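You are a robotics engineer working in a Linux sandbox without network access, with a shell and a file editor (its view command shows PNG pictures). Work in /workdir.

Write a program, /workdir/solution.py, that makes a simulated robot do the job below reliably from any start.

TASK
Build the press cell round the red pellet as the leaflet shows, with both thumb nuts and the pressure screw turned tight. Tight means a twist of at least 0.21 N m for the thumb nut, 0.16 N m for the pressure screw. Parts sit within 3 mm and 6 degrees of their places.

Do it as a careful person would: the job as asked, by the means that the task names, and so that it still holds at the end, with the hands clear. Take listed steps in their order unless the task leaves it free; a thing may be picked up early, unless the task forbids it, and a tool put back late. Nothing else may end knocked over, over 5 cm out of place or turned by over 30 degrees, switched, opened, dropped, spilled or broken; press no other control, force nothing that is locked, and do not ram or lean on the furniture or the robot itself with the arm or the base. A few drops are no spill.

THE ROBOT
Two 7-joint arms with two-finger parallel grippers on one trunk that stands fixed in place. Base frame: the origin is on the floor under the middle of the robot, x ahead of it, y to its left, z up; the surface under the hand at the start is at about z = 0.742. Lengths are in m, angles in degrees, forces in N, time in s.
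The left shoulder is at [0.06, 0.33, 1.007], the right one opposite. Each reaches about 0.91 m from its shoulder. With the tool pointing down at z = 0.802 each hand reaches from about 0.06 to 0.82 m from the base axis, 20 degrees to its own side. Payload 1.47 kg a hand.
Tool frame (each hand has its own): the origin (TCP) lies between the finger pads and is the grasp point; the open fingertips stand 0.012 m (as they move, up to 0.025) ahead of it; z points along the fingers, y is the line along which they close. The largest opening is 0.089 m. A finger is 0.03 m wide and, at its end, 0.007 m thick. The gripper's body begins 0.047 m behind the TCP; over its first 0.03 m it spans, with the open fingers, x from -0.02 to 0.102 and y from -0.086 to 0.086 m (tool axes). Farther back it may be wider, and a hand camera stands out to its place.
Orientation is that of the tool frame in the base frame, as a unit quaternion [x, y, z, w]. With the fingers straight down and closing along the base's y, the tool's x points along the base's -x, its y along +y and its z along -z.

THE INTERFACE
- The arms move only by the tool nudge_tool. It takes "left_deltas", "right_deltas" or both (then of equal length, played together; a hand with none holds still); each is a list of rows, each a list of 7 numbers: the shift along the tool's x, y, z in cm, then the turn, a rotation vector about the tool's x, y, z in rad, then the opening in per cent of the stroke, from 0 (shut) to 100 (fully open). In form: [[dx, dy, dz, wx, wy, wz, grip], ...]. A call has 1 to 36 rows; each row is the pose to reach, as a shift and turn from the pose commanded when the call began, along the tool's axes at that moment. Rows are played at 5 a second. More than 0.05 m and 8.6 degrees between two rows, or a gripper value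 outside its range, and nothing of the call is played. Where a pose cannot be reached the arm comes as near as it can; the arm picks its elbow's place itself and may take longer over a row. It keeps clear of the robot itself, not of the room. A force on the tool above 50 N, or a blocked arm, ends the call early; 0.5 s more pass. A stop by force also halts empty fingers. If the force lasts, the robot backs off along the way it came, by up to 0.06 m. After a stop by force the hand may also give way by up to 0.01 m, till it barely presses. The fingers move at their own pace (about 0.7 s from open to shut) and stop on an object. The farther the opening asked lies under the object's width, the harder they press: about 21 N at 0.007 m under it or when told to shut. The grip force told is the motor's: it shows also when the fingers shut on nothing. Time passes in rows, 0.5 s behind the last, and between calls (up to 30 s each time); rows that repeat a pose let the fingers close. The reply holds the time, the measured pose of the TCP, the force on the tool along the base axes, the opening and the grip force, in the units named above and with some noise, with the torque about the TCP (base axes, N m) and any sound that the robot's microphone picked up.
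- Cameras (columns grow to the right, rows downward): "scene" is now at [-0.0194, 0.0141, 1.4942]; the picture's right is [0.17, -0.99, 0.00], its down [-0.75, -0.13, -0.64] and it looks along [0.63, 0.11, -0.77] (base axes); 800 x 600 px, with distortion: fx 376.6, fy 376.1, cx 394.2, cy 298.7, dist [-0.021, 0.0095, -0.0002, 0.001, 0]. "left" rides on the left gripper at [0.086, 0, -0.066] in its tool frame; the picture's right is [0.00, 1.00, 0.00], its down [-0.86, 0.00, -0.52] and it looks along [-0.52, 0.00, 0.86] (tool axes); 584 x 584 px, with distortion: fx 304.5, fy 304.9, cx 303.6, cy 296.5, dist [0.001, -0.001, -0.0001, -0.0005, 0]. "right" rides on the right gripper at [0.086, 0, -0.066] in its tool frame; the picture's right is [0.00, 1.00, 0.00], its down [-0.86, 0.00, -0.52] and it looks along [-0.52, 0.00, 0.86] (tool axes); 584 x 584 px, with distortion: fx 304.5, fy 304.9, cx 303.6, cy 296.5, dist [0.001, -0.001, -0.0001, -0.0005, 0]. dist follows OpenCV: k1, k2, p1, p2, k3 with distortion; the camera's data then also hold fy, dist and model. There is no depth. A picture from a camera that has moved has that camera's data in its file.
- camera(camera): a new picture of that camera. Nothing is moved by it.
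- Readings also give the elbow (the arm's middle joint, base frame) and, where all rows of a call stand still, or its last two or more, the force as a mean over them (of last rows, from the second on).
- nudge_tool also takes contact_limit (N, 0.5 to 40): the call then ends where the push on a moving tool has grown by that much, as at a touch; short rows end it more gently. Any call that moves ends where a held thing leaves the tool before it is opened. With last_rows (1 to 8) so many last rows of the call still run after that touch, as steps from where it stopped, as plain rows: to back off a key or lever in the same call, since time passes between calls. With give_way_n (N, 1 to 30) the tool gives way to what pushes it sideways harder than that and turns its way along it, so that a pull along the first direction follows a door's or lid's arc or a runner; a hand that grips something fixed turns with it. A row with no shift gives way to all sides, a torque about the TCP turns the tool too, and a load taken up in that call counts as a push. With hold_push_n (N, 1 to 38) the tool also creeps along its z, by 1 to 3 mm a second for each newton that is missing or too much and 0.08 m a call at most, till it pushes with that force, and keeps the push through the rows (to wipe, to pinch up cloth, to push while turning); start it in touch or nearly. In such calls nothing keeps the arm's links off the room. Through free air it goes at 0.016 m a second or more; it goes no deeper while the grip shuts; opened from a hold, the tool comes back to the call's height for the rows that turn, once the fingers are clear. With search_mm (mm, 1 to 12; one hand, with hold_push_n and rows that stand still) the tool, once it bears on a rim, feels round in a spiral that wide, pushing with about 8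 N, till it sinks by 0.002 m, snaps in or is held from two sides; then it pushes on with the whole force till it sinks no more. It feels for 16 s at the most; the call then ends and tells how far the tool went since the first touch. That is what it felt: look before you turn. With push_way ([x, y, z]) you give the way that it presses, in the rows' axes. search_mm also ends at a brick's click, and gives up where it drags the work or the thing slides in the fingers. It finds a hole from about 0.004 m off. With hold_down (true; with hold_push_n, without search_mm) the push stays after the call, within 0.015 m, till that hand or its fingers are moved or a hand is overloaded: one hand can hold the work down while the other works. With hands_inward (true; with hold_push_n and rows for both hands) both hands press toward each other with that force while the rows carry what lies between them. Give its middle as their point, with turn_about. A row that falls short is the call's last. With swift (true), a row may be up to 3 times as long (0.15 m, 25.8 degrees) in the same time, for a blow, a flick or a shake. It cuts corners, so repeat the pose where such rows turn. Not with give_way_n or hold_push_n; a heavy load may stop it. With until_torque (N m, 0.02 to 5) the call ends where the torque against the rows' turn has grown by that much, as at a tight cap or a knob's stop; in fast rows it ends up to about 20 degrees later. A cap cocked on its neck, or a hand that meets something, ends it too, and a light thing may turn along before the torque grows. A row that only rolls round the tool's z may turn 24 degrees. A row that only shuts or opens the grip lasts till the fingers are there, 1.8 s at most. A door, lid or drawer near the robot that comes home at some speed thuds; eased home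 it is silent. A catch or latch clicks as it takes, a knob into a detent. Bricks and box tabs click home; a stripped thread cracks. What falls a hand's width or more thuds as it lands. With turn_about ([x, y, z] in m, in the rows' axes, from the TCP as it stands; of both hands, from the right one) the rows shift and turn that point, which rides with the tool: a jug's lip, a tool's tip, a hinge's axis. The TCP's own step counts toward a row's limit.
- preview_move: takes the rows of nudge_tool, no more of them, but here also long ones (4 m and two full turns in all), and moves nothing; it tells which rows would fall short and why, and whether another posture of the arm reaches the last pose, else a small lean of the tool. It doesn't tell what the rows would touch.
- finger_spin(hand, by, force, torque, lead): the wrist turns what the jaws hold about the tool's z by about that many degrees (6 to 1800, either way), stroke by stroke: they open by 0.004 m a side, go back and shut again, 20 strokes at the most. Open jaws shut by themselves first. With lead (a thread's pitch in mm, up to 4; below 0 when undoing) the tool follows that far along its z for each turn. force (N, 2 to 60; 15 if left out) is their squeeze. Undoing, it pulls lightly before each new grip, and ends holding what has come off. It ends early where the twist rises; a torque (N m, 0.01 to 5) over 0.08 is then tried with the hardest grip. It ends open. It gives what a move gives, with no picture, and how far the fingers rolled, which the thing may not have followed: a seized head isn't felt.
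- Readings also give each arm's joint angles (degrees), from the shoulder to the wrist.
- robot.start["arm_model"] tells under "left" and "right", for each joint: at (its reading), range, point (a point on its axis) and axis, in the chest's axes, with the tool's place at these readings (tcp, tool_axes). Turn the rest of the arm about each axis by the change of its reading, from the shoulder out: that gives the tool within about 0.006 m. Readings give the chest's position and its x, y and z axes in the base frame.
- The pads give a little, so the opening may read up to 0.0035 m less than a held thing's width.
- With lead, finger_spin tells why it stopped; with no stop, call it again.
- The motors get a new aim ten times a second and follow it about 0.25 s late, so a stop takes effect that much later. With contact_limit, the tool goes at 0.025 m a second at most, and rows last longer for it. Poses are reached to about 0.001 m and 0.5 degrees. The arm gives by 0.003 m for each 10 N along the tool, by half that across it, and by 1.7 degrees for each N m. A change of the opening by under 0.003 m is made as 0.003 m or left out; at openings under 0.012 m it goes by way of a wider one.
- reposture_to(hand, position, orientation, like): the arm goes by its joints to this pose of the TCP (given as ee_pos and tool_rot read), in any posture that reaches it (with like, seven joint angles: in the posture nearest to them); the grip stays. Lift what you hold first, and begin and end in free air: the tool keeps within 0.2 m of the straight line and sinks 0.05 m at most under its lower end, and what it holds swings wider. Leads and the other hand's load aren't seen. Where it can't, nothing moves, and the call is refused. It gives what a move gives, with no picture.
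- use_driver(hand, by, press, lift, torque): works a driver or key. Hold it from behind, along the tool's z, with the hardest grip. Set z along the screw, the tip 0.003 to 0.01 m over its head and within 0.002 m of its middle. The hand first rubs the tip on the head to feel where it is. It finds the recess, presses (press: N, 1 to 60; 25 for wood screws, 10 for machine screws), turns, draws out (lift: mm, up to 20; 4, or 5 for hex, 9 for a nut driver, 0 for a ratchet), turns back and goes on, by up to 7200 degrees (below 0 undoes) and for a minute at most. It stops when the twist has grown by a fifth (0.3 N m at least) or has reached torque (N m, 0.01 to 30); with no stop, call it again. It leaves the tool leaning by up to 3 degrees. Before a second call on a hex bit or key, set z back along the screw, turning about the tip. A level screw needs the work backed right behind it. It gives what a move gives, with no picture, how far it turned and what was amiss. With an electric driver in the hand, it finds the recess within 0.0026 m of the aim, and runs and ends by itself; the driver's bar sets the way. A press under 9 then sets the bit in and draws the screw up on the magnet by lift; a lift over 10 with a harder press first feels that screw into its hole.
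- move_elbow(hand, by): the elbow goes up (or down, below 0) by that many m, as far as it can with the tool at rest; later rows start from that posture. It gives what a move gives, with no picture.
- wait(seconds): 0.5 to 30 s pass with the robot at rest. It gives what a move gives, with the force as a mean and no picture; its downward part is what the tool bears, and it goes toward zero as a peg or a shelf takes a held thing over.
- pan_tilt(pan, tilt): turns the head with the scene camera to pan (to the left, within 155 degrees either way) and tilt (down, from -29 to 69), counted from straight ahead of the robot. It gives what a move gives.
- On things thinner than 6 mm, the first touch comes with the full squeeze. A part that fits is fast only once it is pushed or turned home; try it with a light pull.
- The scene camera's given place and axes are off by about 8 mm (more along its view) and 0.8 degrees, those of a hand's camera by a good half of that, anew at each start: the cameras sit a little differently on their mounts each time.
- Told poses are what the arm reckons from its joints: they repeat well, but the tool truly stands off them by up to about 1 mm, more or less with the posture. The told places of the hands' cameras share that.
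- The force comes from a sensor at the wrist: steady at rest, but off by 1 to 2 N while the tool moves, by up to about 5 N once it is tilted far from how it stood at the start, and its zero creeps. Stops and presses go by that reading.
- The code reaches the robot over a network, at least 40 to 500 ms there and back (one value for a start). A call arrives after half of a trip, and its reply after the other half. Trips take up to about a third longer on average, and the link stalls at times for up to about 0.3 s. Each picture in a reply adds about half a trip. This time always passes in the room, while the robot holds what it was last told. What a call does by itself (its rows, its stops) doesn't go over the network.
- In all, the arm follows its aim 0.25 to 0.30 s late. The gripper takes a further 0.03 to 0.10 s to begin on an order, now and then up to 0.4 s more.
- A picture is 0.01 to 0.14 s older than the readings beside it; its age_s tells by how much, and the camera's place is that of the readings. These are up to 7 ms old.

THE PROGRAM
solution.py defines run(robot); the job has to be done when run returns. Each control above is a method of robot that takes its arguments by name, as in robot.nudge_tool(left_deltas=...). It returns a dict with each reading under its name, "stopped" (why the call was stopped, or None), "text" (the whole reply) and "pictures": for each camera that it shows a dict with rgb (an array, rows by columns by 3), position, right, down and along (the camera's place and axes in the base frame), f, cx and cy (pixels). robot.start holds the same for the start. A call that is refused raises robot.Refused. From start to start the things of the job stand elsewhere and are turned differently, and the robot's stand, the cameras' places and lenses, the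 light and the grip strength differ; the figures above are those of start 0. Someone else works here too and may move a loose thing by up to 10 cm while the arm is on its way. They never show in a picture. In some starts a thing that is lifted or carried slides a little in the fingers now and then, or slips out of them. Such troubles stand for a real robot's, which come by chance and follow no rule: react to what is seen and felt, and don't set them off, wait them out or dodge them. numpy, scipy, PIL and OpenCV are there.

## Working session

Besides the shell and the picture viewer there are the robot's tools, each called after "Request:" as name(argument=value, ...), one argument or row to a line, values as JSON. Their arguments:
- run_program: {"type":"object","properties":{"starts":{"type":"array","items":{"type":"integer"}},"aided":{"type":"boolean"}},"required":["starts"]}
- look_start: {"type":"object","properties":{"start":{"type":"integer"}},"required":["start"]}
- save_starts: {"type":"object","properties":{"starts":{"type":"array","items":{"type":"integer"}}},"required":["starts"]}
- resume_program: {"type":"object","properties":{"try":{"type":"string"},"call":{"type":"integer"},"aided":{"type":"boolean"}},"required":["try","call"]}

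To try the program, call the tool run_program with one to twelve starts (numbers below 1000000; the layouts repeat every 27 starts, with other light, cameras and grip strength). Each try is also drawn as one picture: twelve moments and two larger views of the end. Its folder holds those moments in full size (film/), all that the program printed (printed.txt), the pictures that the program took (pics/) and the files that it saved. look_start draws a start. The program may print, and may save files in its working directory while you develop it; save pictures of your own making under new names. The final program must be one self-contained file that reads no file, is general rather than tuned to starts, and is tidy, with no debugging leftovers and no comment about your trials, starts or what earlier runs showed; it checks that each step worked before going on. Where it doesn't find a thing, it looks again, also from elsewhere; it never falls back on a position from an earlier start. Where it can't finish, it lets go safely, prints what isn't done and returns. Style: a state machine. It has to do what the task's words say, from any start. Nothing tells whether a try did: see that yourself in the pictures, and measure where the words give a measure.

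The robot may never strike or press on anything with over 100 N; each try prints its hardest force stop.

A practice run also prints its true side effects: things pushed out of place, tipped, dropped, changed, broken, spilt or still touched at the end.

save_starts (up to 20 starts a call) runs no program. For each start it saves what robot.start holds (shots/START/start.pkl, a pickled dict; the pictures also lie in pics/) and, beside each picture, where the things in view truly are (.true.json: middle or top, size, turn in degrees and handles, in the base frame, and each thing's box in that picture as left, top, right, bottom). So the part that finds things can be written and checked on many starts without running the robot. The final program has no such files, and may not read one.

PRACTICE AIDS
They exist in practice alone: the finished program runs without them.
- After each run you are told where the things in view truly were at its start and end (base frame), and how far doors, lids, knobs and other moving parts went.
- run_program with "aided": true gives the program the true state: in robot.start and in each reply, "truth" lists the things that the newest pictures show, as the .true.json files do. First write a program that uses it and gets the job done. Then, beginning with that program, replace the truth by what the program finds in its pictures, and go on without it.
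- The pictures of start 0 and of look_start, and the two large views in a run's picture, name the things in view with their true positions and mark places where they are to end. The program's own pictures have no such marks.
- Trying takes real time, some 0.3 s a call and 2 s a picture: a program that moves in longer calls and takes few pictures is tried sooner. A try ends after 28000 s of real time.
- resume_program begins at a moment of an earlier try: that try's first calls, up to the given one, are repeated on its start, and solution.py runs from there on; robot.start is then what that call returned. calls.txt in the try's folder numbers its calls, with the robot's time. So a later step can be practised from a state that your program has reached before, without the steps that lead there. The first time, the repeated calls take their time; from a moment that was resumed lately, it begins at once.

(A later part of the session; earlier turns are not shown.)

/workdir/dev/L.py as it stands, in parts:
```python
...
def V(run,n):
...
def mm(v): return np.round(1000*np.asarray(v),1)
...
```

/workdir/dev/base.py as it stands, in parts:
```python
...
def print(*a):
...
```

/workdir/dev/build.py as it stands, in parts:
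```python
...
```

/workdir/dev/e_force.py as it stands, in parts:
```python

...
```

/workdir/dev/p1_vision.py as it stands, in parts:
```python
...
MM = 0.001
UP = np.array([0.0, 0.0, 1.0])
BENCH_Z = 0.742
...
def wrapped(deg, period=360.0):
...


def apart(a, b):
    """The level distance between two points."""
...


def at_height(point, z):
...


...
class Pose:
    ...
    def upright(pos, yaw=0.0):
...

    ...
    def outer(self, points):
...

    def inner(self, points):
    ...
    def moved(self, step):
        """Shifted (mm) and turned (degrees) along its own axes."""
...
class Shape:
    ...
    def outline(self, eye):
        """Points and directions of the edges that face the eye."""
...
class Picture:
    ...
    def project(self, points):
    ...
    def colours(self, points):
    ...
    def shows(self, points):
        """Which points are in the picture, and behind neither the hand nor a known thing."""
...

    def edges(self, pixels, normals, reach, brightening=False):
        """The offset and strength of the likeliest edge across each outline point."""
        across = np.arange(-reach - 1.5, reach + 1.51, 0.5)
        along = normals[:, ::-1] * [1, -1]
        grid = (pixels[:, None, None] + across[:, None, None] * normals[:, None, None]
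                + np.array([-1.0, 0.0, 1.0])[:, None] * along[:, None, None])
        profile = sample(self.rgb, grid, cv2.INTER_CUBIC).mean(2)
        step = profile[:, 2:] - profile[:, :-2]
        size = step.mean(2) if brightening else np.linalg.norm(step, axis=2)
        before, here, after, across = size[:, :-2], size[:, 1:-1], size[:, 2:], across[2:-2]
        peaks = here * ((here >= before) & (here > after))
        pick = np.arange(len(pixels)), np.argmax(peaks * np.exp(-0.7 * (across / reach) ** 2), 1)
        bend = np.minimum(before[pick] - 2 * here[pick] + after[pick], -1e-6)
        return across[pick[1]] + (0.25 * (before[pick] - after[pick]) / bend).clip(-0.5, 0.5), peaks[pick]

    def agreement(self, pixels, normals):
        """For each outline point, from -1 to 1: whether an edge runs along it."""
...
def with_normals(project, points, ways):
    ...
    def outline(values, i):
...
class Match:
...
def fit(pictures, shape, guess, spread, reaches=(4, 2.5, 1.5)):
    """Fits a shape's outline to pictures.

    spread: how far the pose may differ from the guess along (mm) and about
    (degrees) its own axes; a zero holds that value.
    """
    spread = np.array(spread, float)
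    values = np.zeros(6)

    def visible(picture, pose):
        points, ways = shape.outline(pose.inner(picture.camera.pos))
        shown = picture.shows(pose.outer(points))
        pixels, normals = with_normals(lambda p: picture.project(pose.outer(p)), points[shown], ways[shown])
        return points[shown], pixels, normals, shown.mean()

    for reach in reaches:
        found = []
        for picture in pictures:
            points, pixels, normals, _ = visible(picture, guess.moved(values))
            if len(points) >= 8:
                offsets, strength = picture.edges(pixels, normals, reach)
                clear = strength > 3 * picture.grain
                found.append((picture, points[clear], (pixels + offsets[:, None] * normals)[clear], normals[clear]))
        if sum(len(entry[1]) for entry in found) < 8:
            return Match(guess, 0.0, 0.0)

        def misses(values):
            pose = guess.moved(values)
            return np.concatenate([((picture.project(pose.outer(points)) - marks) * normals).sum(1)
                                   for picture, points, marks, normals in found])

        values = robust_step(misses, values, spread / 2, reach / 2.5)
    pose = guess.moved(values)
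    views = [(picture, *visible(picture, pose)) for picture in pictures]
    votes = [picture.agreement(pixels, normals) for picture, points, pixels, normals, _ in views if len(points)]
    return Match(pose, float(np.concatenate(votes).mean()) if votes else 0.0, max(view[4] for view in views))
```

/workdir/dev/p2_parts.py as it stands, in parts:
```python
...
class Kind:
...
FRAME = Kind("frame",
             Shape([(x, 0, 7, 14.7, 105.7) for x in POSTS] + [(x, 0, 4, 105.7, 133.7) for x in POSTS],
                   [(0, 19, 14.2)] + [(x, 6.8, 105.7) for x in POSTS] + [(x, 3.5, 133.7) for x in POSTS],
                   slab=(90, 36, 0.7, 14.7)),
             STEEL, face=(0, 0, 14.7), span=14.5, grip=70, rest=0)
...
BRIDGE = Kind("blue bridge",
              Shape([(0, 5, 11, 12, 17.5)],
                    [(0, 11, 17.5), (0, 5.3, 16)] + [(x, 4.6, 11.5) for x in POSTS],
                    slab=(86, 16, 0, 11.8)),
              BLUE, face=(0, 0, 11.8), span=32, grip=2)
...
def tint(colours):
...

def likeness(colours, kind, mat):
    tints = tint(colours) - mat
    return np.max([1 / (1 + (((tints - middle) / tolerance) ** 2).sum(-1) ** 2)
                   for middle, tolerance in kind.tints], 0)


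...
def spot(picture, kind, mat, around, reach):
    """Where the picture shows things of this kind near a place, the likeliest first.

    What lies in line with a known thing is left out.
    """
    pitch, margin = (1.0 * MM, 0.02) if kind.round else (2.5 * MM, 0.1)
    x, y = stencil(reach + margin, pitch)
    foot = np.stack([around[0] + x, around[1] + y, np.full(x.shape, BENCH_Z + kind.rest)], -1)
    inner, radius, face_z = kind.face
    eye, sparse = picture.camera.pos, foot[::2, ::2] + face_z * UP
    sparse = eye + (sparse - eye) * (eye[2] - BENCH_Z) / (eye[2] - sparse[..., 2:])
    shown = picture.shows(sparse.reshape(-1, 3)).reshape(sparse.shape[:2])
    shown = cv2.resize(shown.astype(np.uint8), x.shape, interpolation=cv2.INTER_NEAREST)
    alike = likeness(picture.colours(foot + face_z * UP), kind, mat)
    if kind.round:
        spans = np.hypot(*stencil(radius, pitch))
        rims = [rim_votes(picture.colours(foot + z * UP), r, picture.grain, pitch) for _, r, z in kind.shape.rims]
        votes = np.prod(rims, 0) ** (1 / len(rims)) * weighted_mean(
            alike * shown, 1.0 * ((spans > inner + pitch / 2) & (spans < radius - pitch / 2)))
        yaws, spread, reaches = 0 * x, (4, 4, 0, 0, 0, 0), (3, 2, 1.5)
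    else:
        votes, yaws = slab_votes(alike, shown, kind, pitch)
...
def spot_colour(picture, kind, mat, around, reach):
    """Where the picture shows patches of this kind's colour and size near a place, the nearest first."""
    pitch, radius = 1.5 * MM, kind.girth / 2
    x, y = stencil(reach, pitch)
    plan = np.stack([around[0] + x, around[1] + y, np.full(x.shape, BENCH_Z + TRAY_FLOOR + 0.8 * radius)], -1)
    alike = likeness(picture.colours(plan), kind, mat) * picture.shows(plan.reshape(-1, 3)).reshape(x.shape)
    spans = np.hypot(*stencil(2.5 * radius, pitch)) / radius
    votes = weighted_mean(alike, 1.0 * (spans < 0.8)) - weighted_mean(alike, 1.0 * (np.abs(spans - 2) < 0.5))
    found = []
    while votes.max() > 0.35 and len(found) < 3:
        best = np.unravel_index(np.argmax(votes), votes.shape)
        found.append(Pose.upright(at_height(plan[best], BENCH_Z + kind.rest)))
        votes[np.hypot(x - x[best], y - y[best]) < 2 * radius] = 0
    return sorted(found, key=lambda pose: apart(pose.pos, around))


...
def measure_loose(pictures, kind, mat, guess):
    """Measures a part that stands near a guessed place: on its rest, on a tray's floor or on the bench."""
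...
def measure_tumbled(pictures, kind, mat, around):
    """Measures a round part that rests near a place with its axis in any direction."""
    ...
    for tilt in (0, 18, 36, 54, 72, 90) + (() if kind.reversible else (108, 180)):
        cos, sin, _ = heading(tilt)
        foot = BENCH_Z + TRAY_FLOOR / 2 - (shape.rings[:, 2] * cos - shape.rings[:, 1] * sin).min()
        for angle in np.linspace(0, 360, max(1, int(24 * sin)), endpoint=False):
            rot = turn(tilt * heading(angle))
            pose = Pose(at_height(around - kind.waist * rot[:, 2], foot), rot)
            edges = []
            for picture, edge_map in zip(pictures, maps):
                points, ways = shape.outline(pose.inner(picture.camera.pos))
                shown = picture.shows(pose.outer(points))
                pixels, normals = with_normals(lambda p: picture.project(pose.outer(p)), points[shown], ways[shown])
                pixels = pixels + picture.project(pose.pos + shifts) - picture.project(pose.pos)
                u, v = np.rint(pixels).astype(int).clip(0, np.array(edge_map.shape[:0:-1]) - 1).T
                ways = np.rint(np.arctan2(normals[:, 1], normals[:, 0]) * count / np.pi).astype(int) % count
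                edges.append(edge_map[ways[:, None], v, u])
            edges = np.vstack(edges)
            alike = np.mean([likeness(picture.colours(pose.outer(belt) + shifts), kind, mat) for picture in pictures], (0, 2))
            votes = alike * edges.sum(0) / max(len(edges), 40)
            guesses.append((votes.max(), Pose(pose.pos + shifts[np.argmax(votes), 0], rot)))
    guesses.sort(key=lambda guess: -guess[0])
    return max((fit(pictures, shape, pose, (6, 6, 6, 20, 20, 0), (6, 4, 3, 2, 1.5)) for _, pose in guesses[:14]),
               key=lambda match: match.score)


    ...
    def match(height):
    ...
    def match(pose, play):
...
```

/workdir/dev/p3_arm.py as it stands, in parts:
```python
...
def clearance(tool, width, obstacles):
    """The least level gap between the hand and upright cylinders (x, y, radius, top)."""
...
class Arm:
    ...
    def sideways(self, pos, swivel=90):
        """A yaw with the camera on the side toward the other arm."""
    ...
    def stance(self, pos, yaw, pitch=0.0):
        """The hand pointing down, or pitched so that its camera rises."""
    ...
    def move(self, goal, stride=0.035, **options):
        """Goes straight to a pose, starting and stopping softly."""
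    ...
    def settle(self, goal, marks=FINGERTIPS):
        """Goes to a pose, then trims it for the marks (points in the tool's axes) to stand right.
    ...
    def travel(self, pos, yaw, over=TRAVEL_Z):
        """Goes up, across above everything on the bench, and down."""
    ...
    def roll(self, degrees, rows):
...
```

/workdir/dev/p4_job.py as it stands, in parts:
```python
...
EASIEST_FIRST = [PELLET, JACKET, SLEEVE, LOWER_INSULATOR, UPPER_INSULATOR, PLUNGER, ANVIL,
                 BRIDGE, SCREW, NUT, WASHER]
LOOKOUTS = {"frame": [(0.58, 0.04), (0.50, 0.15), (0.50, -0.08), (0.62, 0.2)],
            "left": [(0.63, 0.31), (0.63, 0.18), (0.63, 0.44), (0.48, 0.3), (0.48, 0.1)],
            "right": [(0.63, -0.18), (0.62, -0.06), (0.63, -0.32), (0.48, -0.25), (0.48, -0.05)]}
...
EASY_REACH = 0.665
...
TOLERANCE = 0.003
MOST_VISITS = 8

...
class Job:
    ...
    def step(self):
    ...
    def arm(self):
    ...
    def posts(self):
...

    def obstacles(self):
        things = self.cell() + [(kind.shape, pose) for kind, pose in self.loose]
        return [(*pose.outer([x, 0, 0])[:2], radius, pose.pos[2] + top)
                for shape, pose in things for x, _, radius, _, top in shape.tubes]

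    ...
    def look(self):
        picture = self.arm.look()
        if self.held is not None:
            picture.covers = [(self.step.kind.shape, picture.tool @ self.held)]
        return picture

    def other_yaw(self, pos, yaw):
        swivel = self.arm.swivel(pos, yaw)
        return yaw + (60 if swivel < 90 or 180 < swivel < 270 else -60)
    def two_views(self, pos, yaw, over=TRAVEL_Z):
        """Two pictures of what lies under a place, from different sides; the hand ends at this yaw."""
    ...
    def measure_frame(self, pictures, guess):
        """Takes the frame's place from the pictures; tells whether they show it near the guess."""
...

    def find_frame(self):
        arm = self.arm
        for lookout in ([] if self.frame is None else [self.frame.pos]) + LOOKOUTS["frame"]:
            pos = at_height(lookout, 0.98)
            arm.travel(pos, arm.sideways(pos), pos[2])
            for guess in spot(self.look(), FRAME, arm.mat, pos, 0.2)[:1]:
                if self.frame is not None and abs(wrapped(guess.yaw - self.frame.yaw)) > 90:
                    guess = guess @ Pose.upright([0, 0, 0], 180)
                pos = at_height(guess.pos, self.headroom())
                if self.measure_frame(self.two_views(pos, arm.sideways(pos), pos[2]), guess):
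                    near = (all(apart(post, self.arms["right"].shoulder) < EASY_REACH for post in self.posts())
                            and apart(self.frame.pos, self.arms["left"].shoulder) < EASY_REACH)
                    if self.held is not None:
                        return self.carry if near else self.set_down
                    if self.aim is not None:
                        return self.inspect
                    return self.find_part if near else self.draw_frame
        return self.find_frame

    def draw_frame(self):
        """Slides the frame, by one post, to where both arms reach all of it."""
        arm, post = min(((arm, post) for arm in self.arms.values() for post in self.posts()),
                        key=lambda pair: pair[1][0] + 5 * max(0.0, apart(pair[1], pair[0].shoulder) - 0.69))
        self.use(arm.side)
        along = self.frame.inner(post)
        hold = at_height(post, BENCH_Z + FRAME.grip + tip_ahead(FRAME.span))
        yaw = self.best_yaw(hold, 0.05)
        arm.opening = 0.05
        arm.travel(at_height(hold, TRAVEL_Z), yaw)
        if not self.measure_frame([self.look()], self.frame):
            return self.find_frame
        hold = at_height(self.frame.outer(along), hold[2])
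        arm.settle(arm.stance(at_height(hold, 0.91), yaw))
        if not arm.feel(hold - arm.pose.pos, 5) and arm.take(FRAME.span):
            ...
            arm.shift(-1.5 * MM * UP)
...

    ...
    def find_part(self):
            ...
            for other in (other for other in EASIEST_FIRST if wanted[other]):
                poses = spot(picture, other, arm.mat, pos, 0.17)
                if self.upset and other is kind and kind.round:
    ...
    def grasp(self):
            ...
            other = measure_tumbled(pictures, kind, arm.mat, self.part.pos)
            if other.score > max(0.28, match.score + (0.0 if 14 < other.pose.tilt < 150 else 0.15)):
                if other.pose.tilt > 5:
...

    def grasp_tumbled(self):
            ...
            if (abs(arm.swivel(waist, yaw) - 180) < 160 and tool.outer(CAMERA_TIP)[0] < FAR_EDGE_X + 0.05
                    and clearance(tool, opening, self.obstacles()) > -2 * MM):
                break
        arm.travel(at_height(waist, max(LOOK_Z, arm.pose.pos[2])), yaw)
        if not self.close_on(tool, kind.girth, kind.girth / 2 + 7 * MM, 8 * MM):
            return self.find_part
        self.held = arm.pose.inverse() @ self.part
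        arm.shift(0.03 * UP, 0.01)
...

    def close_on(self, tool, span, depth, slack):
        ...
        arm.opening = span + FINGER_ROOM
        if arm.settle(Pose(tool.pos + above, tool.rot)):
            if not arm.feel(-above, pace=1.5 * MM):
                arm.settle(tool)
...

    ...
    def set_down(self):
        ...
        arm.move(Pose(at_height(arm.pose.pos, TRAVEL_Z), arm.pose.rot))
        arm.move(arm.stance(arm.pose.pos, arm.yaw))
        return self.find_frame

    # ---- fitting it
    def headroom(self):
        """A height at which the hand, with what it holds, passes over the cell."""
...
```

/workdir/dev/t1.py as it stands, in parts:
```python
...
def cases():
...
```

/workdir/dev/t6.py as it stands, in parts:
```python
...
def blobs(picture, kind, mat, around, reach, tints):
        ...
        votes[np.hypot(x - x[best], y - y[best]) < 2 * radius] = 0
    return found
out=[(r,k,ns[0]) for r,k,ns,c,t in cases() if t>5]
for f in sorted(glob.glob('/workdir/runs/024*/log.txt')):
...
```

```bash
cd /workdir && python3 - <<'E'
def sub(p,a,b,n=1):
    s=open(p).read(); assert s.count(a)>=1,(p,a); 
    if n==1: assert s.count(a)==1,(p,a,s.count(a))
    open(p,'w').write(s.replace(a,b))
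P1,P2,P3,P4='dev/p1_vision.py','dev/p2_parts.py','dev/p3_arm.py','dev/p4_job.py'
# --- a picture's view of an outline, in one place
sub(P1,'''    def edges(self, pixels, normals, reach, brightening=False):''','''    def trace(self, shape, pose):
        """The points of a thing's outline that are in view, with their pixels and normals; and their share."""
        points, ways = shape.outline(pose.inner(self.camera.pos))
        shown = self.shows(pose.outer(points))
        pixels, normals = with_normals(lambda p: self.project(pose.outer(p)), points[shown], ways[shown])
        return points[shown], pixels, normals, shown.mean()

    def edges(self, pixels, normals, reach, brightening=False):''')
sub(P1,'''    def visible(picture, pose):
        points, ways = shape.outline(pose.inner(picture.camera.pos))
        shown = picture.shows(pose.outer(points))
        pixels, normals = with_normals(lambda p: picture.project(pose.outer(p)), points[shown], ways[shown])
        return points[shown], pixels, normals, shown.mean()

''','')
sub(P1,'''    values = np.zeros(6)

    for reach in reaches:''','''    values = np.zeros(6)
    for reach in reaches:''')
sub(P1,"visible(picture, guess.moved(values))","picture.trace(shape, guess.moved(values))")
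sub(P1,"*visible(picture, pose))","*picture.trace(shape, pose))")
open(P1,'a').write('''

def rough_score(pictures, shape, pose):
    """How well the pictures' edges follow an outline to within a pixel, each bit counted by its length there."""
    votes, lengths = [[0.0]], [[1.0]]
    for picture in pictures:
        _, pixels, normals, _ = picture.trace(shape, pose)
        if len(pixels) > 1:
            votes.append(np.max([picture.agreement(pixels + off * normals, normals) for off in (-1, 0, 1)], 0))
            steps = np.linalg.norm(np.diff(pixels, axis=0, append=np.inf), axis=1)
            lengths.append(np.minimum(steps, np.roll(steps, 1)))
    return float(np.average(np.concatenate(votes), weights=np.concatenate(lengths)))
''')
sub(P2,'''                points, ways = shape.outline(pose.inner(picture.camera.pos))
                shown = picture.shows(pose.outer(points))
                pixels, normals = with_normals(lambda p: picture.project(pose.outer(p)), points[shown], ways[shown])
''','''                _, pixels, normals, _ = picture.trace(shape, pose)
''')
sub(P2,'''def likeness(colours, kind, mat):
    tints = tint(colours) - mat
    return np.max([1 / (1 + (((tints - middle) / tolerance) ** 2).sum(-1) ** 2)
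                   for middle, tolerance in kind.tints], 0)''','''def likeness(colours, tints, mat):
    seen = tint(colours) - mat
    return np.max([1 / (1 + (((seen - middle) / tolerance) ** 2).sum(-1) ** 2) for middle, tolerance in tints], 0)''')
sub(P2,"likeness(picture.colours(foot + face_z * UP), kind, mat)","likeness(picture.colours(foot + face_z * UP), kind.tints, mat)")
sub(P2,"    alike = likeness(picture.colours(plan), kind, mat) * picture.shows(plan.reshape(-1, 3)).reshape(x.shape)\n",
"    shown = picture.shows(plan.reshape(-1, 3)).reshape(x.shape)\n    alike = likeness(picture.colours(plan), kind.tints[:1], mat) * shown\n")
sub(P2,"            alike = np.mean([likeness(picture.colours(pose.outer(belt) + shifts), kind, mat) for picture in pictures], (0, 2))\n",
"            colours = np.array([picture.colours(pose.outer(belt) + shifts) for picture in pictures])\n            alike = likeness(colours, kind.tints, mat).mean((0, 2))\n")
sub(P2,"near a place, the nearest first.","near a place, the likeliest first.")
sub(P2,"votes.max() > 0.35 and","votes.max() > 0.4 and")
sub(P2,"    return sorted(found, key=lambda pose: apart(pose.pos, around))\n","    return found\n")
sub(P2,'''    return max((fit(pictures, shape, pose, (6, 6, 6, 20, 20, 0), (6, 4, 3, 2, 1.5)) for _, pose in guesses[:14]),
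               key=lambda match: match.score)''','''    fits = [fit(pictures, shape, pose, (6, 6, 6, 20, 20, 0), (6, 4, 3, 2, 1.5)) for _, pose in guesses[:14]]
    return max((Match(match.pose, rough_score(pictures, shape, match.pose), match.share) for match in fits),
               key=lambda match: match.score)''')
# spot at any height
sub(P2,'''    """Where the picture shows things of this kind near a place, the likeliest first.
''','''    """Where the picture shows things of this kind near a place and at its height, the likeliest first.
''')
sub(P2,"np.full(x.shape, BENCH_Z + kind.rest)], -1)\n    inner,","np.full(x.shape, around[2])], -1)\n    inner,")
sub(P4,"poses = spot(picture, other, arm.mat, pos, 0.17)","poses = spot(picture, other, arm.mat, at_height(pos, BENCH_Z + other.rest), 0.17)")
sub(P4,'''            for guess in spot(self.look(), FRAME, arm.mat, pos, 0.2)[:1]:
''','''            kind, z = next(((BRIDGE, step.seat) for step, _ in self.fitted if step.kind is BRIDGE), (FRAME, 0.0))
            for guess in spot(self.look(), kind, arm.mat, at_height(pos, BENCH_Z + z), 0.2)[:1] + known:
''')
sub(P4,'''        arm = self.arm
        for lookout in ([] if self.frame is None else [self.frame.pos]) + LOOKOUTS["frame"]:
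''','''        arm, known = self.arm, [] if self.frame is None else [self.frame]
        for lookout in [pose.pos for pose in known] + LOOKOUTS["frame"]:
''')
sub(P4,'''                if self.frame is not None and abs(wrapped(guess.yaw - self.frame.yaw)) > 90:''','''                if known and abs(wrapped(guess.yaw - self.frame.yaw)) > 90:''')
sub(P4,'''                    near = (all(apart(post, self.arms["right"].shoulder) < EASY_REACH for post in self.posts())
                            and apart(self.frame.pos, self.arms["left"].shoulder) < EASY_REACH)
                    if self.held is not None:
                        return self.carry if near else self.set_down
                    if self.aim is not None:
                        return self.inspect
                    return self.find_part if near else self.draw_frame
''','''                    if self.held is not None:
                        return self.carry if self.frame_is_near() else self.set_down
                    if self.aim is not None:
                        return self.inspect
                    return self.find_part if self.frame_is_near() else self.draw_frame
''')
sub(P4,'''    def obstacles(self):''','''    def frame_is_near(self):
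        return (all(apart(post, self.arms["right"].shoulder) < EASY_REACH for post in self.posts())
                and apart(self.frame.pos, self.arms["left"].shoulder) < EASY_REACH)

    def obstacles(self):''')
sub(P4,'''        arm.move(arm.stance(arm.pose.pos, arm.yaw))
        return self.find_frame
''','''        arm.move(arm.stance(arm.pose.pos, arm.yaw))
        return self.find_part if self.frame_is_near() else self.draw_frame
''')
sub(P4,'''            if other.score > max(0.28, match.score + (0.0 if 14 < other.pose.tilt < 150 else 0.15)):''','''            if other.score > max(0.45, rough_score(pictures, kind.shape, match.pose) + 0.05):''')
sub(P4,"MOST_VISITS = 8","MOST_VISITS = 12")
sub(P4,'''                    and clearance(tool, opening, self.obstacles()) > -2 * MM):
                break
''','''                    and clearance(tool, opening, self.obstacles()) > -2 * MM):
                break
        else:
            self.decoys.append((kind, waist))
            return self.find_part
''')
sub(P4,'''        if arm.settle(Pose(tool.pos + above, tool.rot)):
''','''        hover = Pose(tool.pos + above, tool.rot)
        if not arm.move(hover, contact_limit=10) and arm.settle(hover):
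''')
E
cat > dev/t5.py <<'E'
from t4 import *
def every():
    out=[(r,k,ns[1:],c,t) for r,k,ns,c,t in cases()]
    for f in sorted(glob.glob('/workdir/runs/024*/log.txt')):
        for l in open(f):
            m=re.match(r'  TUMBLED (.*) \[(\d+), (\d+)\] \[(.*?)\] tilt (\d+).*true (.*)',l)
            if m:
                kind=next(k for k in EASIEST_FIRST if k.name==m.group(1)); c=np.array([float(x) for x in m.group(4).split()])/1000
                tr=eval(m.group(6)); ok=tr and apart(np.array(tr[0])/1000,c)<0.01
                out.append((f.split('/')[3],kind,[int(m.group(2)),int(m.group(3))],c,tr[1] if ok else -1))
    return out
if __name__=='__main__':
  for run,kind,ns,c,tilt in sorted(every(),key=lambda e:(e[1].name,e[4])):
    ps=[V(run,n) for n in ns]; mat=ps[0].mat; m=measure_tumbled(ps,kind,mat,c); up=measure_loose(ps,kind,mat,Pose.upright(at_height(c,BENCH_Z+kind.rest)))
    u=rough_score(ps,kind.shape,up.pose); dec=m.score>max(0.45,u+0.05) and m.pose.tilt>5
    if dec or tilt: print(run[9:],kind.name[-7:],ns[0],'true',tilt,'found %.0f'%m.pose.tilt,'%.2f/%.2f'%(m.score,u),'TUMBLED' if dec else '', 'WRONG' if dec!=(tilt>5) else '')
E
cd dev; (time python3 t5.py) 2>&1 | tail -50; python3 - <<'E'
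from L import *
for l in open('/workdir/runs/024_start26/log.txt'):
    if l.startswith('FIND_FRAME pressure'): on=1
    m=re.match(r'    pic (\d+)',l)
    if m and int(m.group(1)) in range(194,199):
        p=V('024_start26',int(m.group(1))); fr=[t for t in p.truth if 'frame' in t['name']]
        print(p.n,mm(p.tool.pos),[(mm(q.pos),round(q.yaw,1)) for q in spot(p,BRIDGE,p.mat,at_height(p.tool.pos,BENCH_Z+0.106),0.2)],[(mm(t['centre']),t['yaw']) for t in fr])
E
```

```text
3  sleeve 32 true 16 found 15 0.82/0.40 TUMBLED 
27 plunger 71 true -1 found 59 0.18/0.03  
27 plunger 77 true -1 found 58 0.15/-0.08  
27 plunger 82 true -1 found 101 0.22/-0.03  
27 plunger 88 true -1 found 76 0.24/-0.16  
27 plunger 94 true -1 found 109 0.25/-0.14  
27 plunger 101 true -1 found 95 0.20/0.23  
27 plunger 104 true -1 found 34 0.82/-0.10 TUMBLED WRONG
28 plunger 67 true -1 found 94 0.36/0.10  
28 plunger 81 true -1 found 100 0.35/0.06  
28 plunger 85 true -1 found 77 0.25/0.04  
28 plunger 90 true -1 found 95 0.31/0.17  
28 plunger 94 true -1 found 95 0.37/0.19  
28 plunger 101 true -1 found 11 0.29/-0.09  
3 plunger 15 true 33 found 32 0.78/0.30 TUMBLED 
11 plunger 15 true 35 found 36 0.69/0.25 TUMBLED 
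16 plunger 15 true 70 found 69 0.67/-0.06 TUMBLED 
26 plunger 64 true 70 found 72 0.76/0.00 TUMBLED 
26 plunger 80 true 70 found 69 0.69/0.05 TUMBLED 
28 plunger 76 true 70 found 69 0.61/0.11 TUMBLED 
27 plunger 66 true 90 found 90 0.59/-0.01 TUMBLED 
28 plunger 70 true 91 found 90 0.64/-0.08 TUMBLED 
8 plunger 15 true 180 found 179 0.54/0.11 TUMBLED 
26 plunger 74 true 180 found 180 0.82/0.57 TUMBLED 
3 e screw 60 true 42 found 41 0.66/0.19 TUMBLED 
8 e screw 64 true 43 found 32 0.74/-0.16 TUMBLED 
11 e screw 60 true 70 found 70 0.61/0.02 TUMBLED 
26 e screw 192 true 90 found 89 0.67/-0.09 TUMBLED 
16 e screw 60 true 180 found 180 0.73/-0.19 TUMBLED 
11 umb nut 84 true 32 found 1 0.78/0.44  WRONG
26 umb nut 164 true 33 found 31 0.83/0.54 TUMBLED 
3 umb nut 88 true 42 found 41 0.74/0.40 TUMBLED 
26 washer 118 true 20 found 24 0.89/0.66 TUMBLED 
3 washer 67 true 27 found 30 0.81/0.69 TUMBLED 
8 washer 85 true 158 found 22 0.78/0.68 TUMBLED 
8 washer 71 true 180 found 9 0.93/0.93  WRONG

real	1m53.229s
user	1m51.560s
sys	0m1.832s
194 [497.2  -0.5 979.4] [(array([498.2,   0.2, 848. ]), 2.1)] [(array([498.,   1., 809.]), 2.0)]
195 [580.9  39.8 979.2] [] [(array([498.,   1., 809.]), 2.0)]
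196 [500.5 149.9 980.3] [] [(array([498.,   1., 809.]), 2.0)]
197 [499.  -79.8 979. ] [(array([497.8,   0.1, 848. ]), 2.1)] [(array([498.,   1., 809.]), 2.0)]
198 [619.8 200.6 978.4] [] [(array([498.,   1., 809.]), 2.0)]
```

```bash
cd /workdir && python3 - <<'E'
p='dev/p4_job.py'; s=open(p).read()
a=s.index("    def find_frame(self):"); b=s.index("    def draw_frame(self):")
s=s[:a]+'''    def find_frame(self):
        """Looks for the frame, or for the bridge once that covers it."""
        arm, known = self.arm, [] if self.frame is None else [self.frame]
        kind, z = next(((BRIDGE, step.seat) for step, _ in self.fitted if step.kind is BRIDGE), (FRAME, 0.0))
        for lookout in [pose.pos for pose in known] + LOOKOUTS["frame"]:
            pos = at_height(lookout, 0.98 + z / 2)
            arm.travel(pos, arm.sideways(pos), pos[2])
            for guess in spot(self.look(), kind, arm.mat, at_height(pos, BENCH_Z + z), 0.2)[:1] + known:
                if known and abs(wrapped(guess.yaw - self.frame.yaw)) > 90:
                    guess = guess @ Pose.upright([0, 0, 0], 180)
                pos = at_height(guess.pos, self.headroom())
                if self.measure_frame(self.two_views(pos, arm.sideways(pos), pos[2]), guess):
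                    if self.held is not None:
                        return self.carry if self.frame_is_near() else self.set_down
                    if self.aim is not None:
                        return self.inspect
                    return self.find_part if self.frame_is_near() else self.draw_frame
            known = []
        return self.find_frame

'''.replace("if known and abs","if self.frame is not None and abs")+s[b:]
open(p,'w').write(s)
E
python3 dev/build.py exp=dev/e_force.py
```

```text
(no output)
```

Request:
run_program(
  starts=[27,28,29],
  aided=true,
)

```text
start 27: the program ran to its end; ended at 1447 s after 735 calls; force stops 0; side effects: none; picture: runs/025_start27/film.png
truly, at the start (base frame, m): press cell frame middle [0.574, 0.082, 0.809], turned 172.0 degrees; white insulator middle [0.57, 0.316, 0.753], turned -88.0 degrees; steel anvil middle [0.63, 0.379, 0.759], turned -88.0 degrees; beige sleeve middle [0.572, 0.254, 0.763], turned -88.0 degrees; blue jacket middle [0.692, 0.381, 0.758], turned -88.0 degrees; red pellet middle [0.632, 0.317, 0.751], turned -88.0 degrees; brass plunger middle [0.696, 0.257, 0.761], turned -88.0 degrees; black insulator middle [0.568, 0.378, 0.753], turned -88.0 degrees; blue bridge middle [0.71, -0.175, 0.755], turned -91.0 degrees; thick washer middle [0.649, -0.112, 0.755], turned -91.0 degrees; thick washer middle [0.648, -0.174, 0.755], turned -91.0 degrees; thumb nut middle [0.591, -0.111, 0.753], turned 89.0 degrees; thumb nut middle [0.59, -0.173, 0.753], turned 89.0 degrees; pressure screw middle [0.647, -0.236, 0.771], turned 89.0 degrees; white clamp tray middle [0.65, -0.174, 0.753], turned -91.0 degrees; grey piston tray middle [0.632, 0.317, 0.75],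 turned -88.0 degrees
truly, at the end (base frame, m): press cell frame middle [0.492, 0.038, 0.809], turned -153.0 degrees; white insulator middle [0.492, 0.038, 0.761], turned -112.0 degrees; beige sleeve middle [0.492, 0.038, 0.792], turned -103.0 degrees; blue jacket middle [0.492, 0.038, 0.791], turned -114.0 degrees; black insulator middle [0.492, 0.037, 0.832], turned -129.0 degrees; blue bridge middle [0.492, 0.037, 0.857], turned -153.0 degrees; thick washer middle [0.717, -0.167, 0.752], turned -130.0 degrees; thumb nut middle [0.594, -0.1, 0.753], turned 89.0 degrees; thumb nut middle [0.593, -0.162, 0.753], turned 89.0 degrees; pressure screw middle [0.647, -0.225, 0.771], turned 90.0 degrees; grey piston tray middle [0.637, 0.321, 0.75], turned -88.0 degrees; towel middle [0.575, 0.632, 0.759], its own corners [[0.536, 0.56, 0.743], [0.499, 0.655, 0.743], [0.546, 0.778, 0.743], [0.709, 0.601, 0.743]], 34% lying open; blue lab t-shirt middle [0.486, -0.721, 0.781], its own corners (two of the hem, then the upper outer ends) [[0.622, -0.765, 0.742], [0.485, -0.739, 0.741], [0.572, -0.644, 0.743], [0.555, -0.8, 0.741]], the middle of its top edge [0.346, -0.712, 0.749], 13% lying open; white clamp tray middle [0.65, -0.163, 0.753], turned -91.0 degrees
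Stopped: no progress in 'find_part'
Not done: washer, washer, thumb nut, thumb nut, pressure screw

start 28: the program ran to its end; ended at 3362 s after 1667 calls; force stops 0; side effects: none; picture: runs/025_start28/film.png
truly, at the start (base frame, m): press cell frame middle [0.624, 0.031, 0.809], turned -149.0 degrees; white insulator middle [0.576, 0.32, 0.753], turned -92.0 degrees; steel anvil middle [0.64, 0.38, 0.759], turned -92.0 degrees; beige sleeve middle [0.574, 0.258, 0.763], turned -92.0 degrees; blue jacket middle [0.702, 0.378, 0.758], turned -92.0 degrees; red pellet middle [0.638, 0.318, 0.751], turned -92.0 degrees; brass plunger middle [0.698, 0.254, 0.761], turned -92.0 degrees; black insulator middle [0.578, 0.382, 0.753], turned -92.0 degrees; blue bridge middle [0.705, -0.17, 0.755], turned -90.0 degrees; thick washer middle [0.643, -0.108, 0.755], turned -90.0 degrees; thick washer middle [0.643, -0.17, 0.755], turned -90.0 degrees; thumb nut middle [0.585, -0.108, 0.753], turned 90.0 degrees; thumb nut middle [0.585, -0.17, 0.753], turned 90.0 degrees; pressure screw middle [0.643, -0.232, 0.771], turned 90.0 degrees; white clamp tray middle [0.645, -0.17, 0.753], turned -90.0 degrees; grey piston tray middle [0.638, 0.318, 0.75], turned -92.0 degrees
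truly, at the end (base frame, m): press cell frame middle [0.498, 0.014, 0.809], turned -168.0 degrees; white insulator middle [0.498, 0.014, 0.761], turned -127.0 degrees; beige sleeve middle [0.498, 0.014, 0.792], turned -123.0 degrees; blue jacket middle [0.498, 0.013, 0.791], turned -131.0 degrees; black insulator middle [0.499, 0.015, 0.832], turned -134.0 degrees; blue bridge middle [0.498, 0.014, 0.857], turned 11.0 degrees; thick washer middle [0.429, 0.0, 0.862], turned 41.0 degrees; thumb nut middle [0.567, 0.028, 0.871], turned 46.0 degrees; thumb nut middle [0.429, 0.0, 0.871], turned 112.0 degrees; pressure screw middle [0.498, 0.014, 0.865], turned -72.0 degrees; grey piston tray middle [0.643, 0.318, 0.75], turned -92.0 degrees; towel middle [0.575, 0.632, 0.759], its own corners [[0.536, 0.559, 0.743], [0.499, 0.655, 0.743], [0.546, 0.778, 0.743], [0.709, 0.601, 0.743]], 34% lying open; blue lab t-shirt middle [0.485, -0.721, 0.781], its own corners (two of the hem, then the upper outer ends) [[0.621, -0.765, 0.742], [0.485, -0.739, 0.741], [0.571, -0.644, 0.743], [0.555, -0.8, 0.741]], the middle of its top edge [0.345, -0.712, 0.749], 13% lying open; white clamp tray middle [0.644, -0.168, 0.753], turned -91.0 degrees

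start 29: the program ran to its end; ended at 778 s after 454 calls; force stops 0; side effects: none; picture: runs/025_start29/film.png
truly, at the start (base frame, m): press cell frame middle [0.563, 0.029, 0.809], turned -2.0 degrees; white insulator middle [0.584, 0.31, 0.753], turned -85.0 degrees; steel anvil middle [0.64, 0.377, 0.759], turned -85.0 degrees; beige sleeve middle [0.589, 0.248, 0.763], turned -85.0 degrees; blue jacket middle [0.701, 0.383, 0.758], turned -85.0 degrees; red pellet middle [0.645, 0.316, 0.751], turned -85.0 degrees; brass plunger middle [0.713, 0.26, 0.761], turned -85.0 degrees; black insulator middle [0.578, 0.372, 0.753], turned -85.0 degrees; blue bridge middle [0.695, -0.16, 0.755], turned -91.0 degrees; thick washer middle [0.634, -0.097, 0.755], turned -91.0 degrees; thick washer middle [0.633, -0.159, 0.755], turned -91.0 degrees; thumb nut middle [0.576, -0.096, 0.753], turned 89.0 degrees; thumb nut middle [0.575, -0.158, 0.753], turned 89.0 degrees; pressure screw middle [0.632, -0.221, 0.771], turned 89.0 degrees; white clamp tray middle [0.635, -0.159, 0.753], turned -91.0 degrees; grey piston tray middle [0.645, 0.316, 0.75], turned -85.0 degrees
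truly, at the end (base frame, m): press cell frame middle [0.497, 0.015, 0.809], turned 10.0 degrees; white insulator middle [0.496, 0.015, 0.761], turned -128.0 degrees; beige sleeve middle [0.497, 0.015, 0.792], turned -113.0 degrees; blue jacket middle [0.497, 0.015, 0.791], turned 5.0 degrees; brass plunger middle [0.569, 0.356, 0.761], turned 47.0 degrees; black insulator middle [0.587, 0.385, 0.753], turned -87.0 degrees; blue bridge middle [0.695, -0.16, 0.755], turned -91.0 degrees; thick washer middle [0.634, -0.097, 0.755], turned -91.0 degrees; thick washer middle [0.633, -0.159, 0.755], turned -91.0 degrees; thumb nut middle [0.576, -0.096, 0.753], turned 89.0 degrees; thumb nut middle [0.575, -0.158, 0.753], turned 89.0 degrees; pressure screw middle [0.632, -0.221, 0.771], turned 89.0 degrees; grey piston tray middle [0.649, 0.316, 0.75], turned -84.0 degrees; towel middle [0.575, 0.632, 0.759], its own corners [[0.536, 0.56, 0.743], [0.499, 0.655, 0.743], [0.546, 0.778, 0.743], [0.709, 0.601, 0.743]], 34% lying open; blue lab t-shirt middle [0.486, -0.721, 0.781], its own corners (two of the hem, then the upper outer ends) [[0.622, -0.765, 0.742], [0.485, -0.739, 0.741], [0.572, -0.644, 0.743], [0.555, -0.8, 0.741]], the middle of its top edge [0.346, -0.712, 0.749], 13% lying open; white clamp tray middle [0.635, -0.159, 0.753], turned -91.0 degrees
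Stopped: no progress in 'find_part'
Not done: brass plunger, black insulator, blue bridge, washer, washer, thumb nut, thumb nut, pressure screw
```

```bash
cd /workdir && for s in 27 29; do echo == $s; grep -vE "^    (c|pic)|SPOT|stops so far" runs/025_start$s/log.txt | awk '/^FORCED/{on=1} on' | grep -E "^FORCED|^GRASP|^SET_DOWN|TUMBLED|LOOSE|^CARRY|^GIVE|force on|blocked|short|thud|Trace|Error|^LOST|BLOBS|^LIFT" | cut -c1-170 | tail -50; done
```

```text
== 27
  LOOSE washer [131, 132] [ 649.1 -111.2  745.7] yaw0.0 score 0.53 true ([630.0, -158.0, 748.0], 180)
  TUMBLED washer [131, 132] [ 649.4 -109.7  751.9] tilt 13 toward 71 score 0.66 true ([630.0, -158.0, 748.0], 180)
  BLOBS washer [[812, -133], [626, -267], [773, -7]]
GRASP washer c563 t1069
  LOOSE washer [134, 135] [ 640.7 -109.7  745.7] yaw0.0 score 0.21 true ([625.0, -159.0, 748.0], 180)
  TUMBLED washer [134, 135] [ 643.6 -112.6  752.5] tilt 19 toward -57 score 0.53 true ([625.0, -159.0, 748.0], 180)
GRASP_TUMBLED washer c569 t1084
  BLOBS washer [[773, 52], [809, -138], [626, -267]]
GRASP washer c582 t1115
  LOOSE washer [137, 138] [ 624.5 -157.5  745.7] yaw0.0 score 0.95 true ([625.0, -159.0, 748.0], 180)
  TUMBLED washer [137, 138] [ 624.2 -157.7  745.9] tilt 9 toward 28 score 0.92 true ([625.0, -159.0, 748.0], 180)
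  BLOBS washer [[773, 52], [809, -138], [626, -267]]
GRASP washer c596 t1142
  LOOSE washer [140, 141] [ 624.1 -157.5  745.7] yaw0.0 score 0.87 true ([625.0, -159.0, 748.0], 180)
  TUMBLED washer [140, 141] [ 623.9 -157.5  745.2] tilt 8 toward -20 score 0.89 true ([625.0, -159.0, 748.0], 180)
GRASP_TUMBLED washer c601 t1156
SET_DOWN washer c609 t1174
  BLOBS washer [[776, -8], [617, -265], [875, -140]]
GRASP washer c621 t1198
  LOOSE washer [143, 144] [ 643.6 -170.5  745.7] yaw0.0 score 0.42 true ([708.0, -171.0, 748.0], 0)
  TUMBLED washer [143, 144] [ 642.7 -169.3  750.2] tilt 36 toward 120 score 0.59 true ([708.0, -171.0, 748.0], 0)
  BLOBS washer [[776, -8], [617, -265], [555, -263]]
GRASP washer c638 t1232
  LOOSE washer [146, 147] [ 642.6 -169.6  752.7] yaw0.0 score 0.45 true ([709.0, -172.0, 748.0], 0)
  TUMBLED washer [146, 147] [ 644.1 -170.4  751. ] tilt 21 toward 88 score 0.68 true ([709.0, -172.0, 748.0], 0)
GRASP_TUMBLED washer c644 t1242
  BLOBS washer [[809, -134], [629, -265], [773, -5]]
GRASP washer c656 t1267
  LOOSE washer [149, 150] [ 644.2 -108.9  745.7] yaw0.0 score 0.48 true ([712.0, -171.0, 748.0], 0)
  TUMBLED washer [149, 150] [ 644.5 -108.5  751.5] tilt 21 toward 105 score 0.64 true ([712.0, -171.0, 748.0], 0)
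  BLOBS washer [[809, -134], [632, -262], [775, -5]]
GRASP washer c673 t1297
  LOOSE washer [152, 153] [ 645.6 -105.7  745.7] yaw0.0 score 0.27 true ([714.0, -169.0, 748.0], 0)
  TUMBLED washer [152, 153] [ 649.  -107.1  752.2] tilt 31 toward -41 score 0.58 true ([714.0, -169.0, 748.0], 0)
GRASP_TUMBLED washer c679 t1312
  BLOBS washer [[814, -140], [774, 58], [628, -260]]
GRASP washer c692 t1343
  LOOSE washer [155, 156] [ 644.5 -104.1  745.7] yaw0.0 score 0.13 true ([714.0, -169.0, 748.0], 0)
  TUMBLED washer [155, 156] [ 649.3 -107.1  753.5] tilt 28 toward -7 score 0.52 true ([714.0, -169.0, 748.0], 0)
GRASP_TUMBLED washer c696 t1355
  BLOBS washer [[814, -140], [772, 58], [627, -262]]
GRASP washer c708 t1381
  LOOSE washer [158, 159] [ 646.2 -107.8  740. ] yaw0.0 score 0.37 true ([714.0, -171.0, 748.0], 0)
  TUMBLED washer [158, 159] [ 646.4 -105.8  750.6] tilt 35 toward 104 score 0.58 true ([714.0, -171.0, 748.0], 0)
  BLOBS washer [[814, -140], [772, 58], [627, -262]]
GRASP washer c721 t1408
  LOOSE washer [161, 162] [ 644.6 -105.2  745.7] yaw0.0 score 0.18 true ([714.0, -171.0, 748.0], 0)
  TUMBLED washer [161, 162] [ 648.5 -107.1  748.6] tilt 53 toward -6 score 0.52 true ([714.0, -171.0, 748.0], 0)
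GRASP_TUMBLED washer c725 t1421
GIVE_UP washer c733 t1438 no progress in 'find_part'
== 29
GRASP_TUMBLED brass plunger c383 t659
  BLOBS brass plunger [[568, 358]]
GRASP brass plunger c385 t663
  LOOSE brass plunger [94, 95] [561.7 349.8 745.7] yaw0.0 score 0.22 true ([569.0, 356.0, 761.0], 180)
  TUMBLED brass plunger [94, 95] [568.4 355.9 759.4] tilt 180 toward 157 score 0.75 true ([569.0, 356.0, 761.0], 180)
GRASP_TUMBLED brass plunger c389 t669
  BLOBS brass plunger [[568, 357]]
GRASP brass plunger c391 t673
  LOOSE brass plunger [97, 98] [565.  350.2 745.7] yaw0.0 score 0.23 true ([569.0, 356.0, 761.0], 180)
  TUMBLED brass plunger [97, 98] [568.5 356.3 759. ] tilt 180 toward 123 score 0.73 true ([569.0, 356.0, 761.0], 180)
GRASP_TUMBLED brass plunger c395 t679
  BLOBS brass plunger [[568, 358]]
GRASP brass plunger c397 t684
  LOOSE brass plunger [100, 101] [561.7 350.  745.7] yaw0.0 score 0.23 true ([569.0, 356.0, 761.0], 180)
  TUMBLED brass plunger [100, 101] [568.4 356.2 758.7] tilt 180 toward 173 score 0.75 true ([569.0, 356.0, 761.0], 180)
GRASP_TUMBLED brass plunger c401 t690
  BLOBS brass plunger [[567, 358]]
  BLOBS brass plunger [[567, 361]]
GRASP brass plunger c405 t697
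  LOOSE brass plunger [104, 105] [569.1 347.6 745.7] yaw0.0 score 0.21 true ([569.0, 356.0, 761.0], 180)
  TUMBLED brass plunger [104, 105] [568.4 355.8 760. ] tilt 179 toward 127 score 0.69 true ([569.0, 356.0, 761.0], 180)
GRASP_TUMBLED brass plunger c410 t705
  BLOBS brass plunger [[568, 359]]
  BLOBS brass plunger [[567, 362]]
  BLOBS brass plunger [[568, 345]]
GRASP brass plunger c416 t714
  LOOSE brass plunger [109, 110] [569.8 348.5 739.7] yaw0.0 score 0.20 true ([569.0, 356.0, 761.0], 180)
  TUMBLED brass plunger [109, 110] [568.3 355.9 759.8] tilt 180 toward 167 score 0.64 true ([569.0, 356.0, 761.0], 180)
GRASP_TUMBLED brass plunger c421 t722
  BLOBS brass plunger [[567, 357]]
  BLOBS brass plunger [[567, 362]]
  BLOBS brass plunger [[568, 345]]
GRASP brass plunger c427 t730
  LOOSE brass plunger [114, 115] [570.  348.3 740.1] yaw0.0 score 0.22 true ([569.0, 356.0, 761.0], 180)
  TUMBLED brass plunger [114, 115] [568.4 356.  759.7] tilt 180 toward 153 score 0.65 true ([569.0, 356.0, 761.0], 180)
GRASP_TUMBLED brass plunger c432 t738
  BLOBS brass plunger [[567, 358]]
  BLOBS brass plunger [[567, 361]]
  BLOBS brass plunger [[568, 345]]
GRASP brass plunger c438 t748
  LOOSE brass plunger [119, 120] [569.6 348.5 740.1] yaw0.0 score 0.17 true ([569.0, 356.0, 761.0], 180)
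  TUMBLED brass plunger [119, 120] [568.2 356.2 759. ] tilt 180 toward 126 score 0.65 true ([569.0, 356.0, 761.0], 180)
GRASP_TUMBLED brass plunger c443 t757
  BLOBS brass plunger [[568, 358]]
  BLOBS brass plunger [[567, 361]]
GRASP brass plunger c447 t764
  LOOSE brass plunger [123, 124] [569.5 347.7 745.7] yaw0.0 score 0.20 true ([569.0, 356.0, 761.0], 180)
  TUMBLED brass plunger [123, 124] [568.2 356.  759.2] tilt 180 toward 143 score 0.67 true ([569.0, 356.0, 761.0], 180)
GRASP_TUMBLED brass plunger c452 t772
GIVE_UP brass plunger c452 t772 no progress in 'find_part'
```

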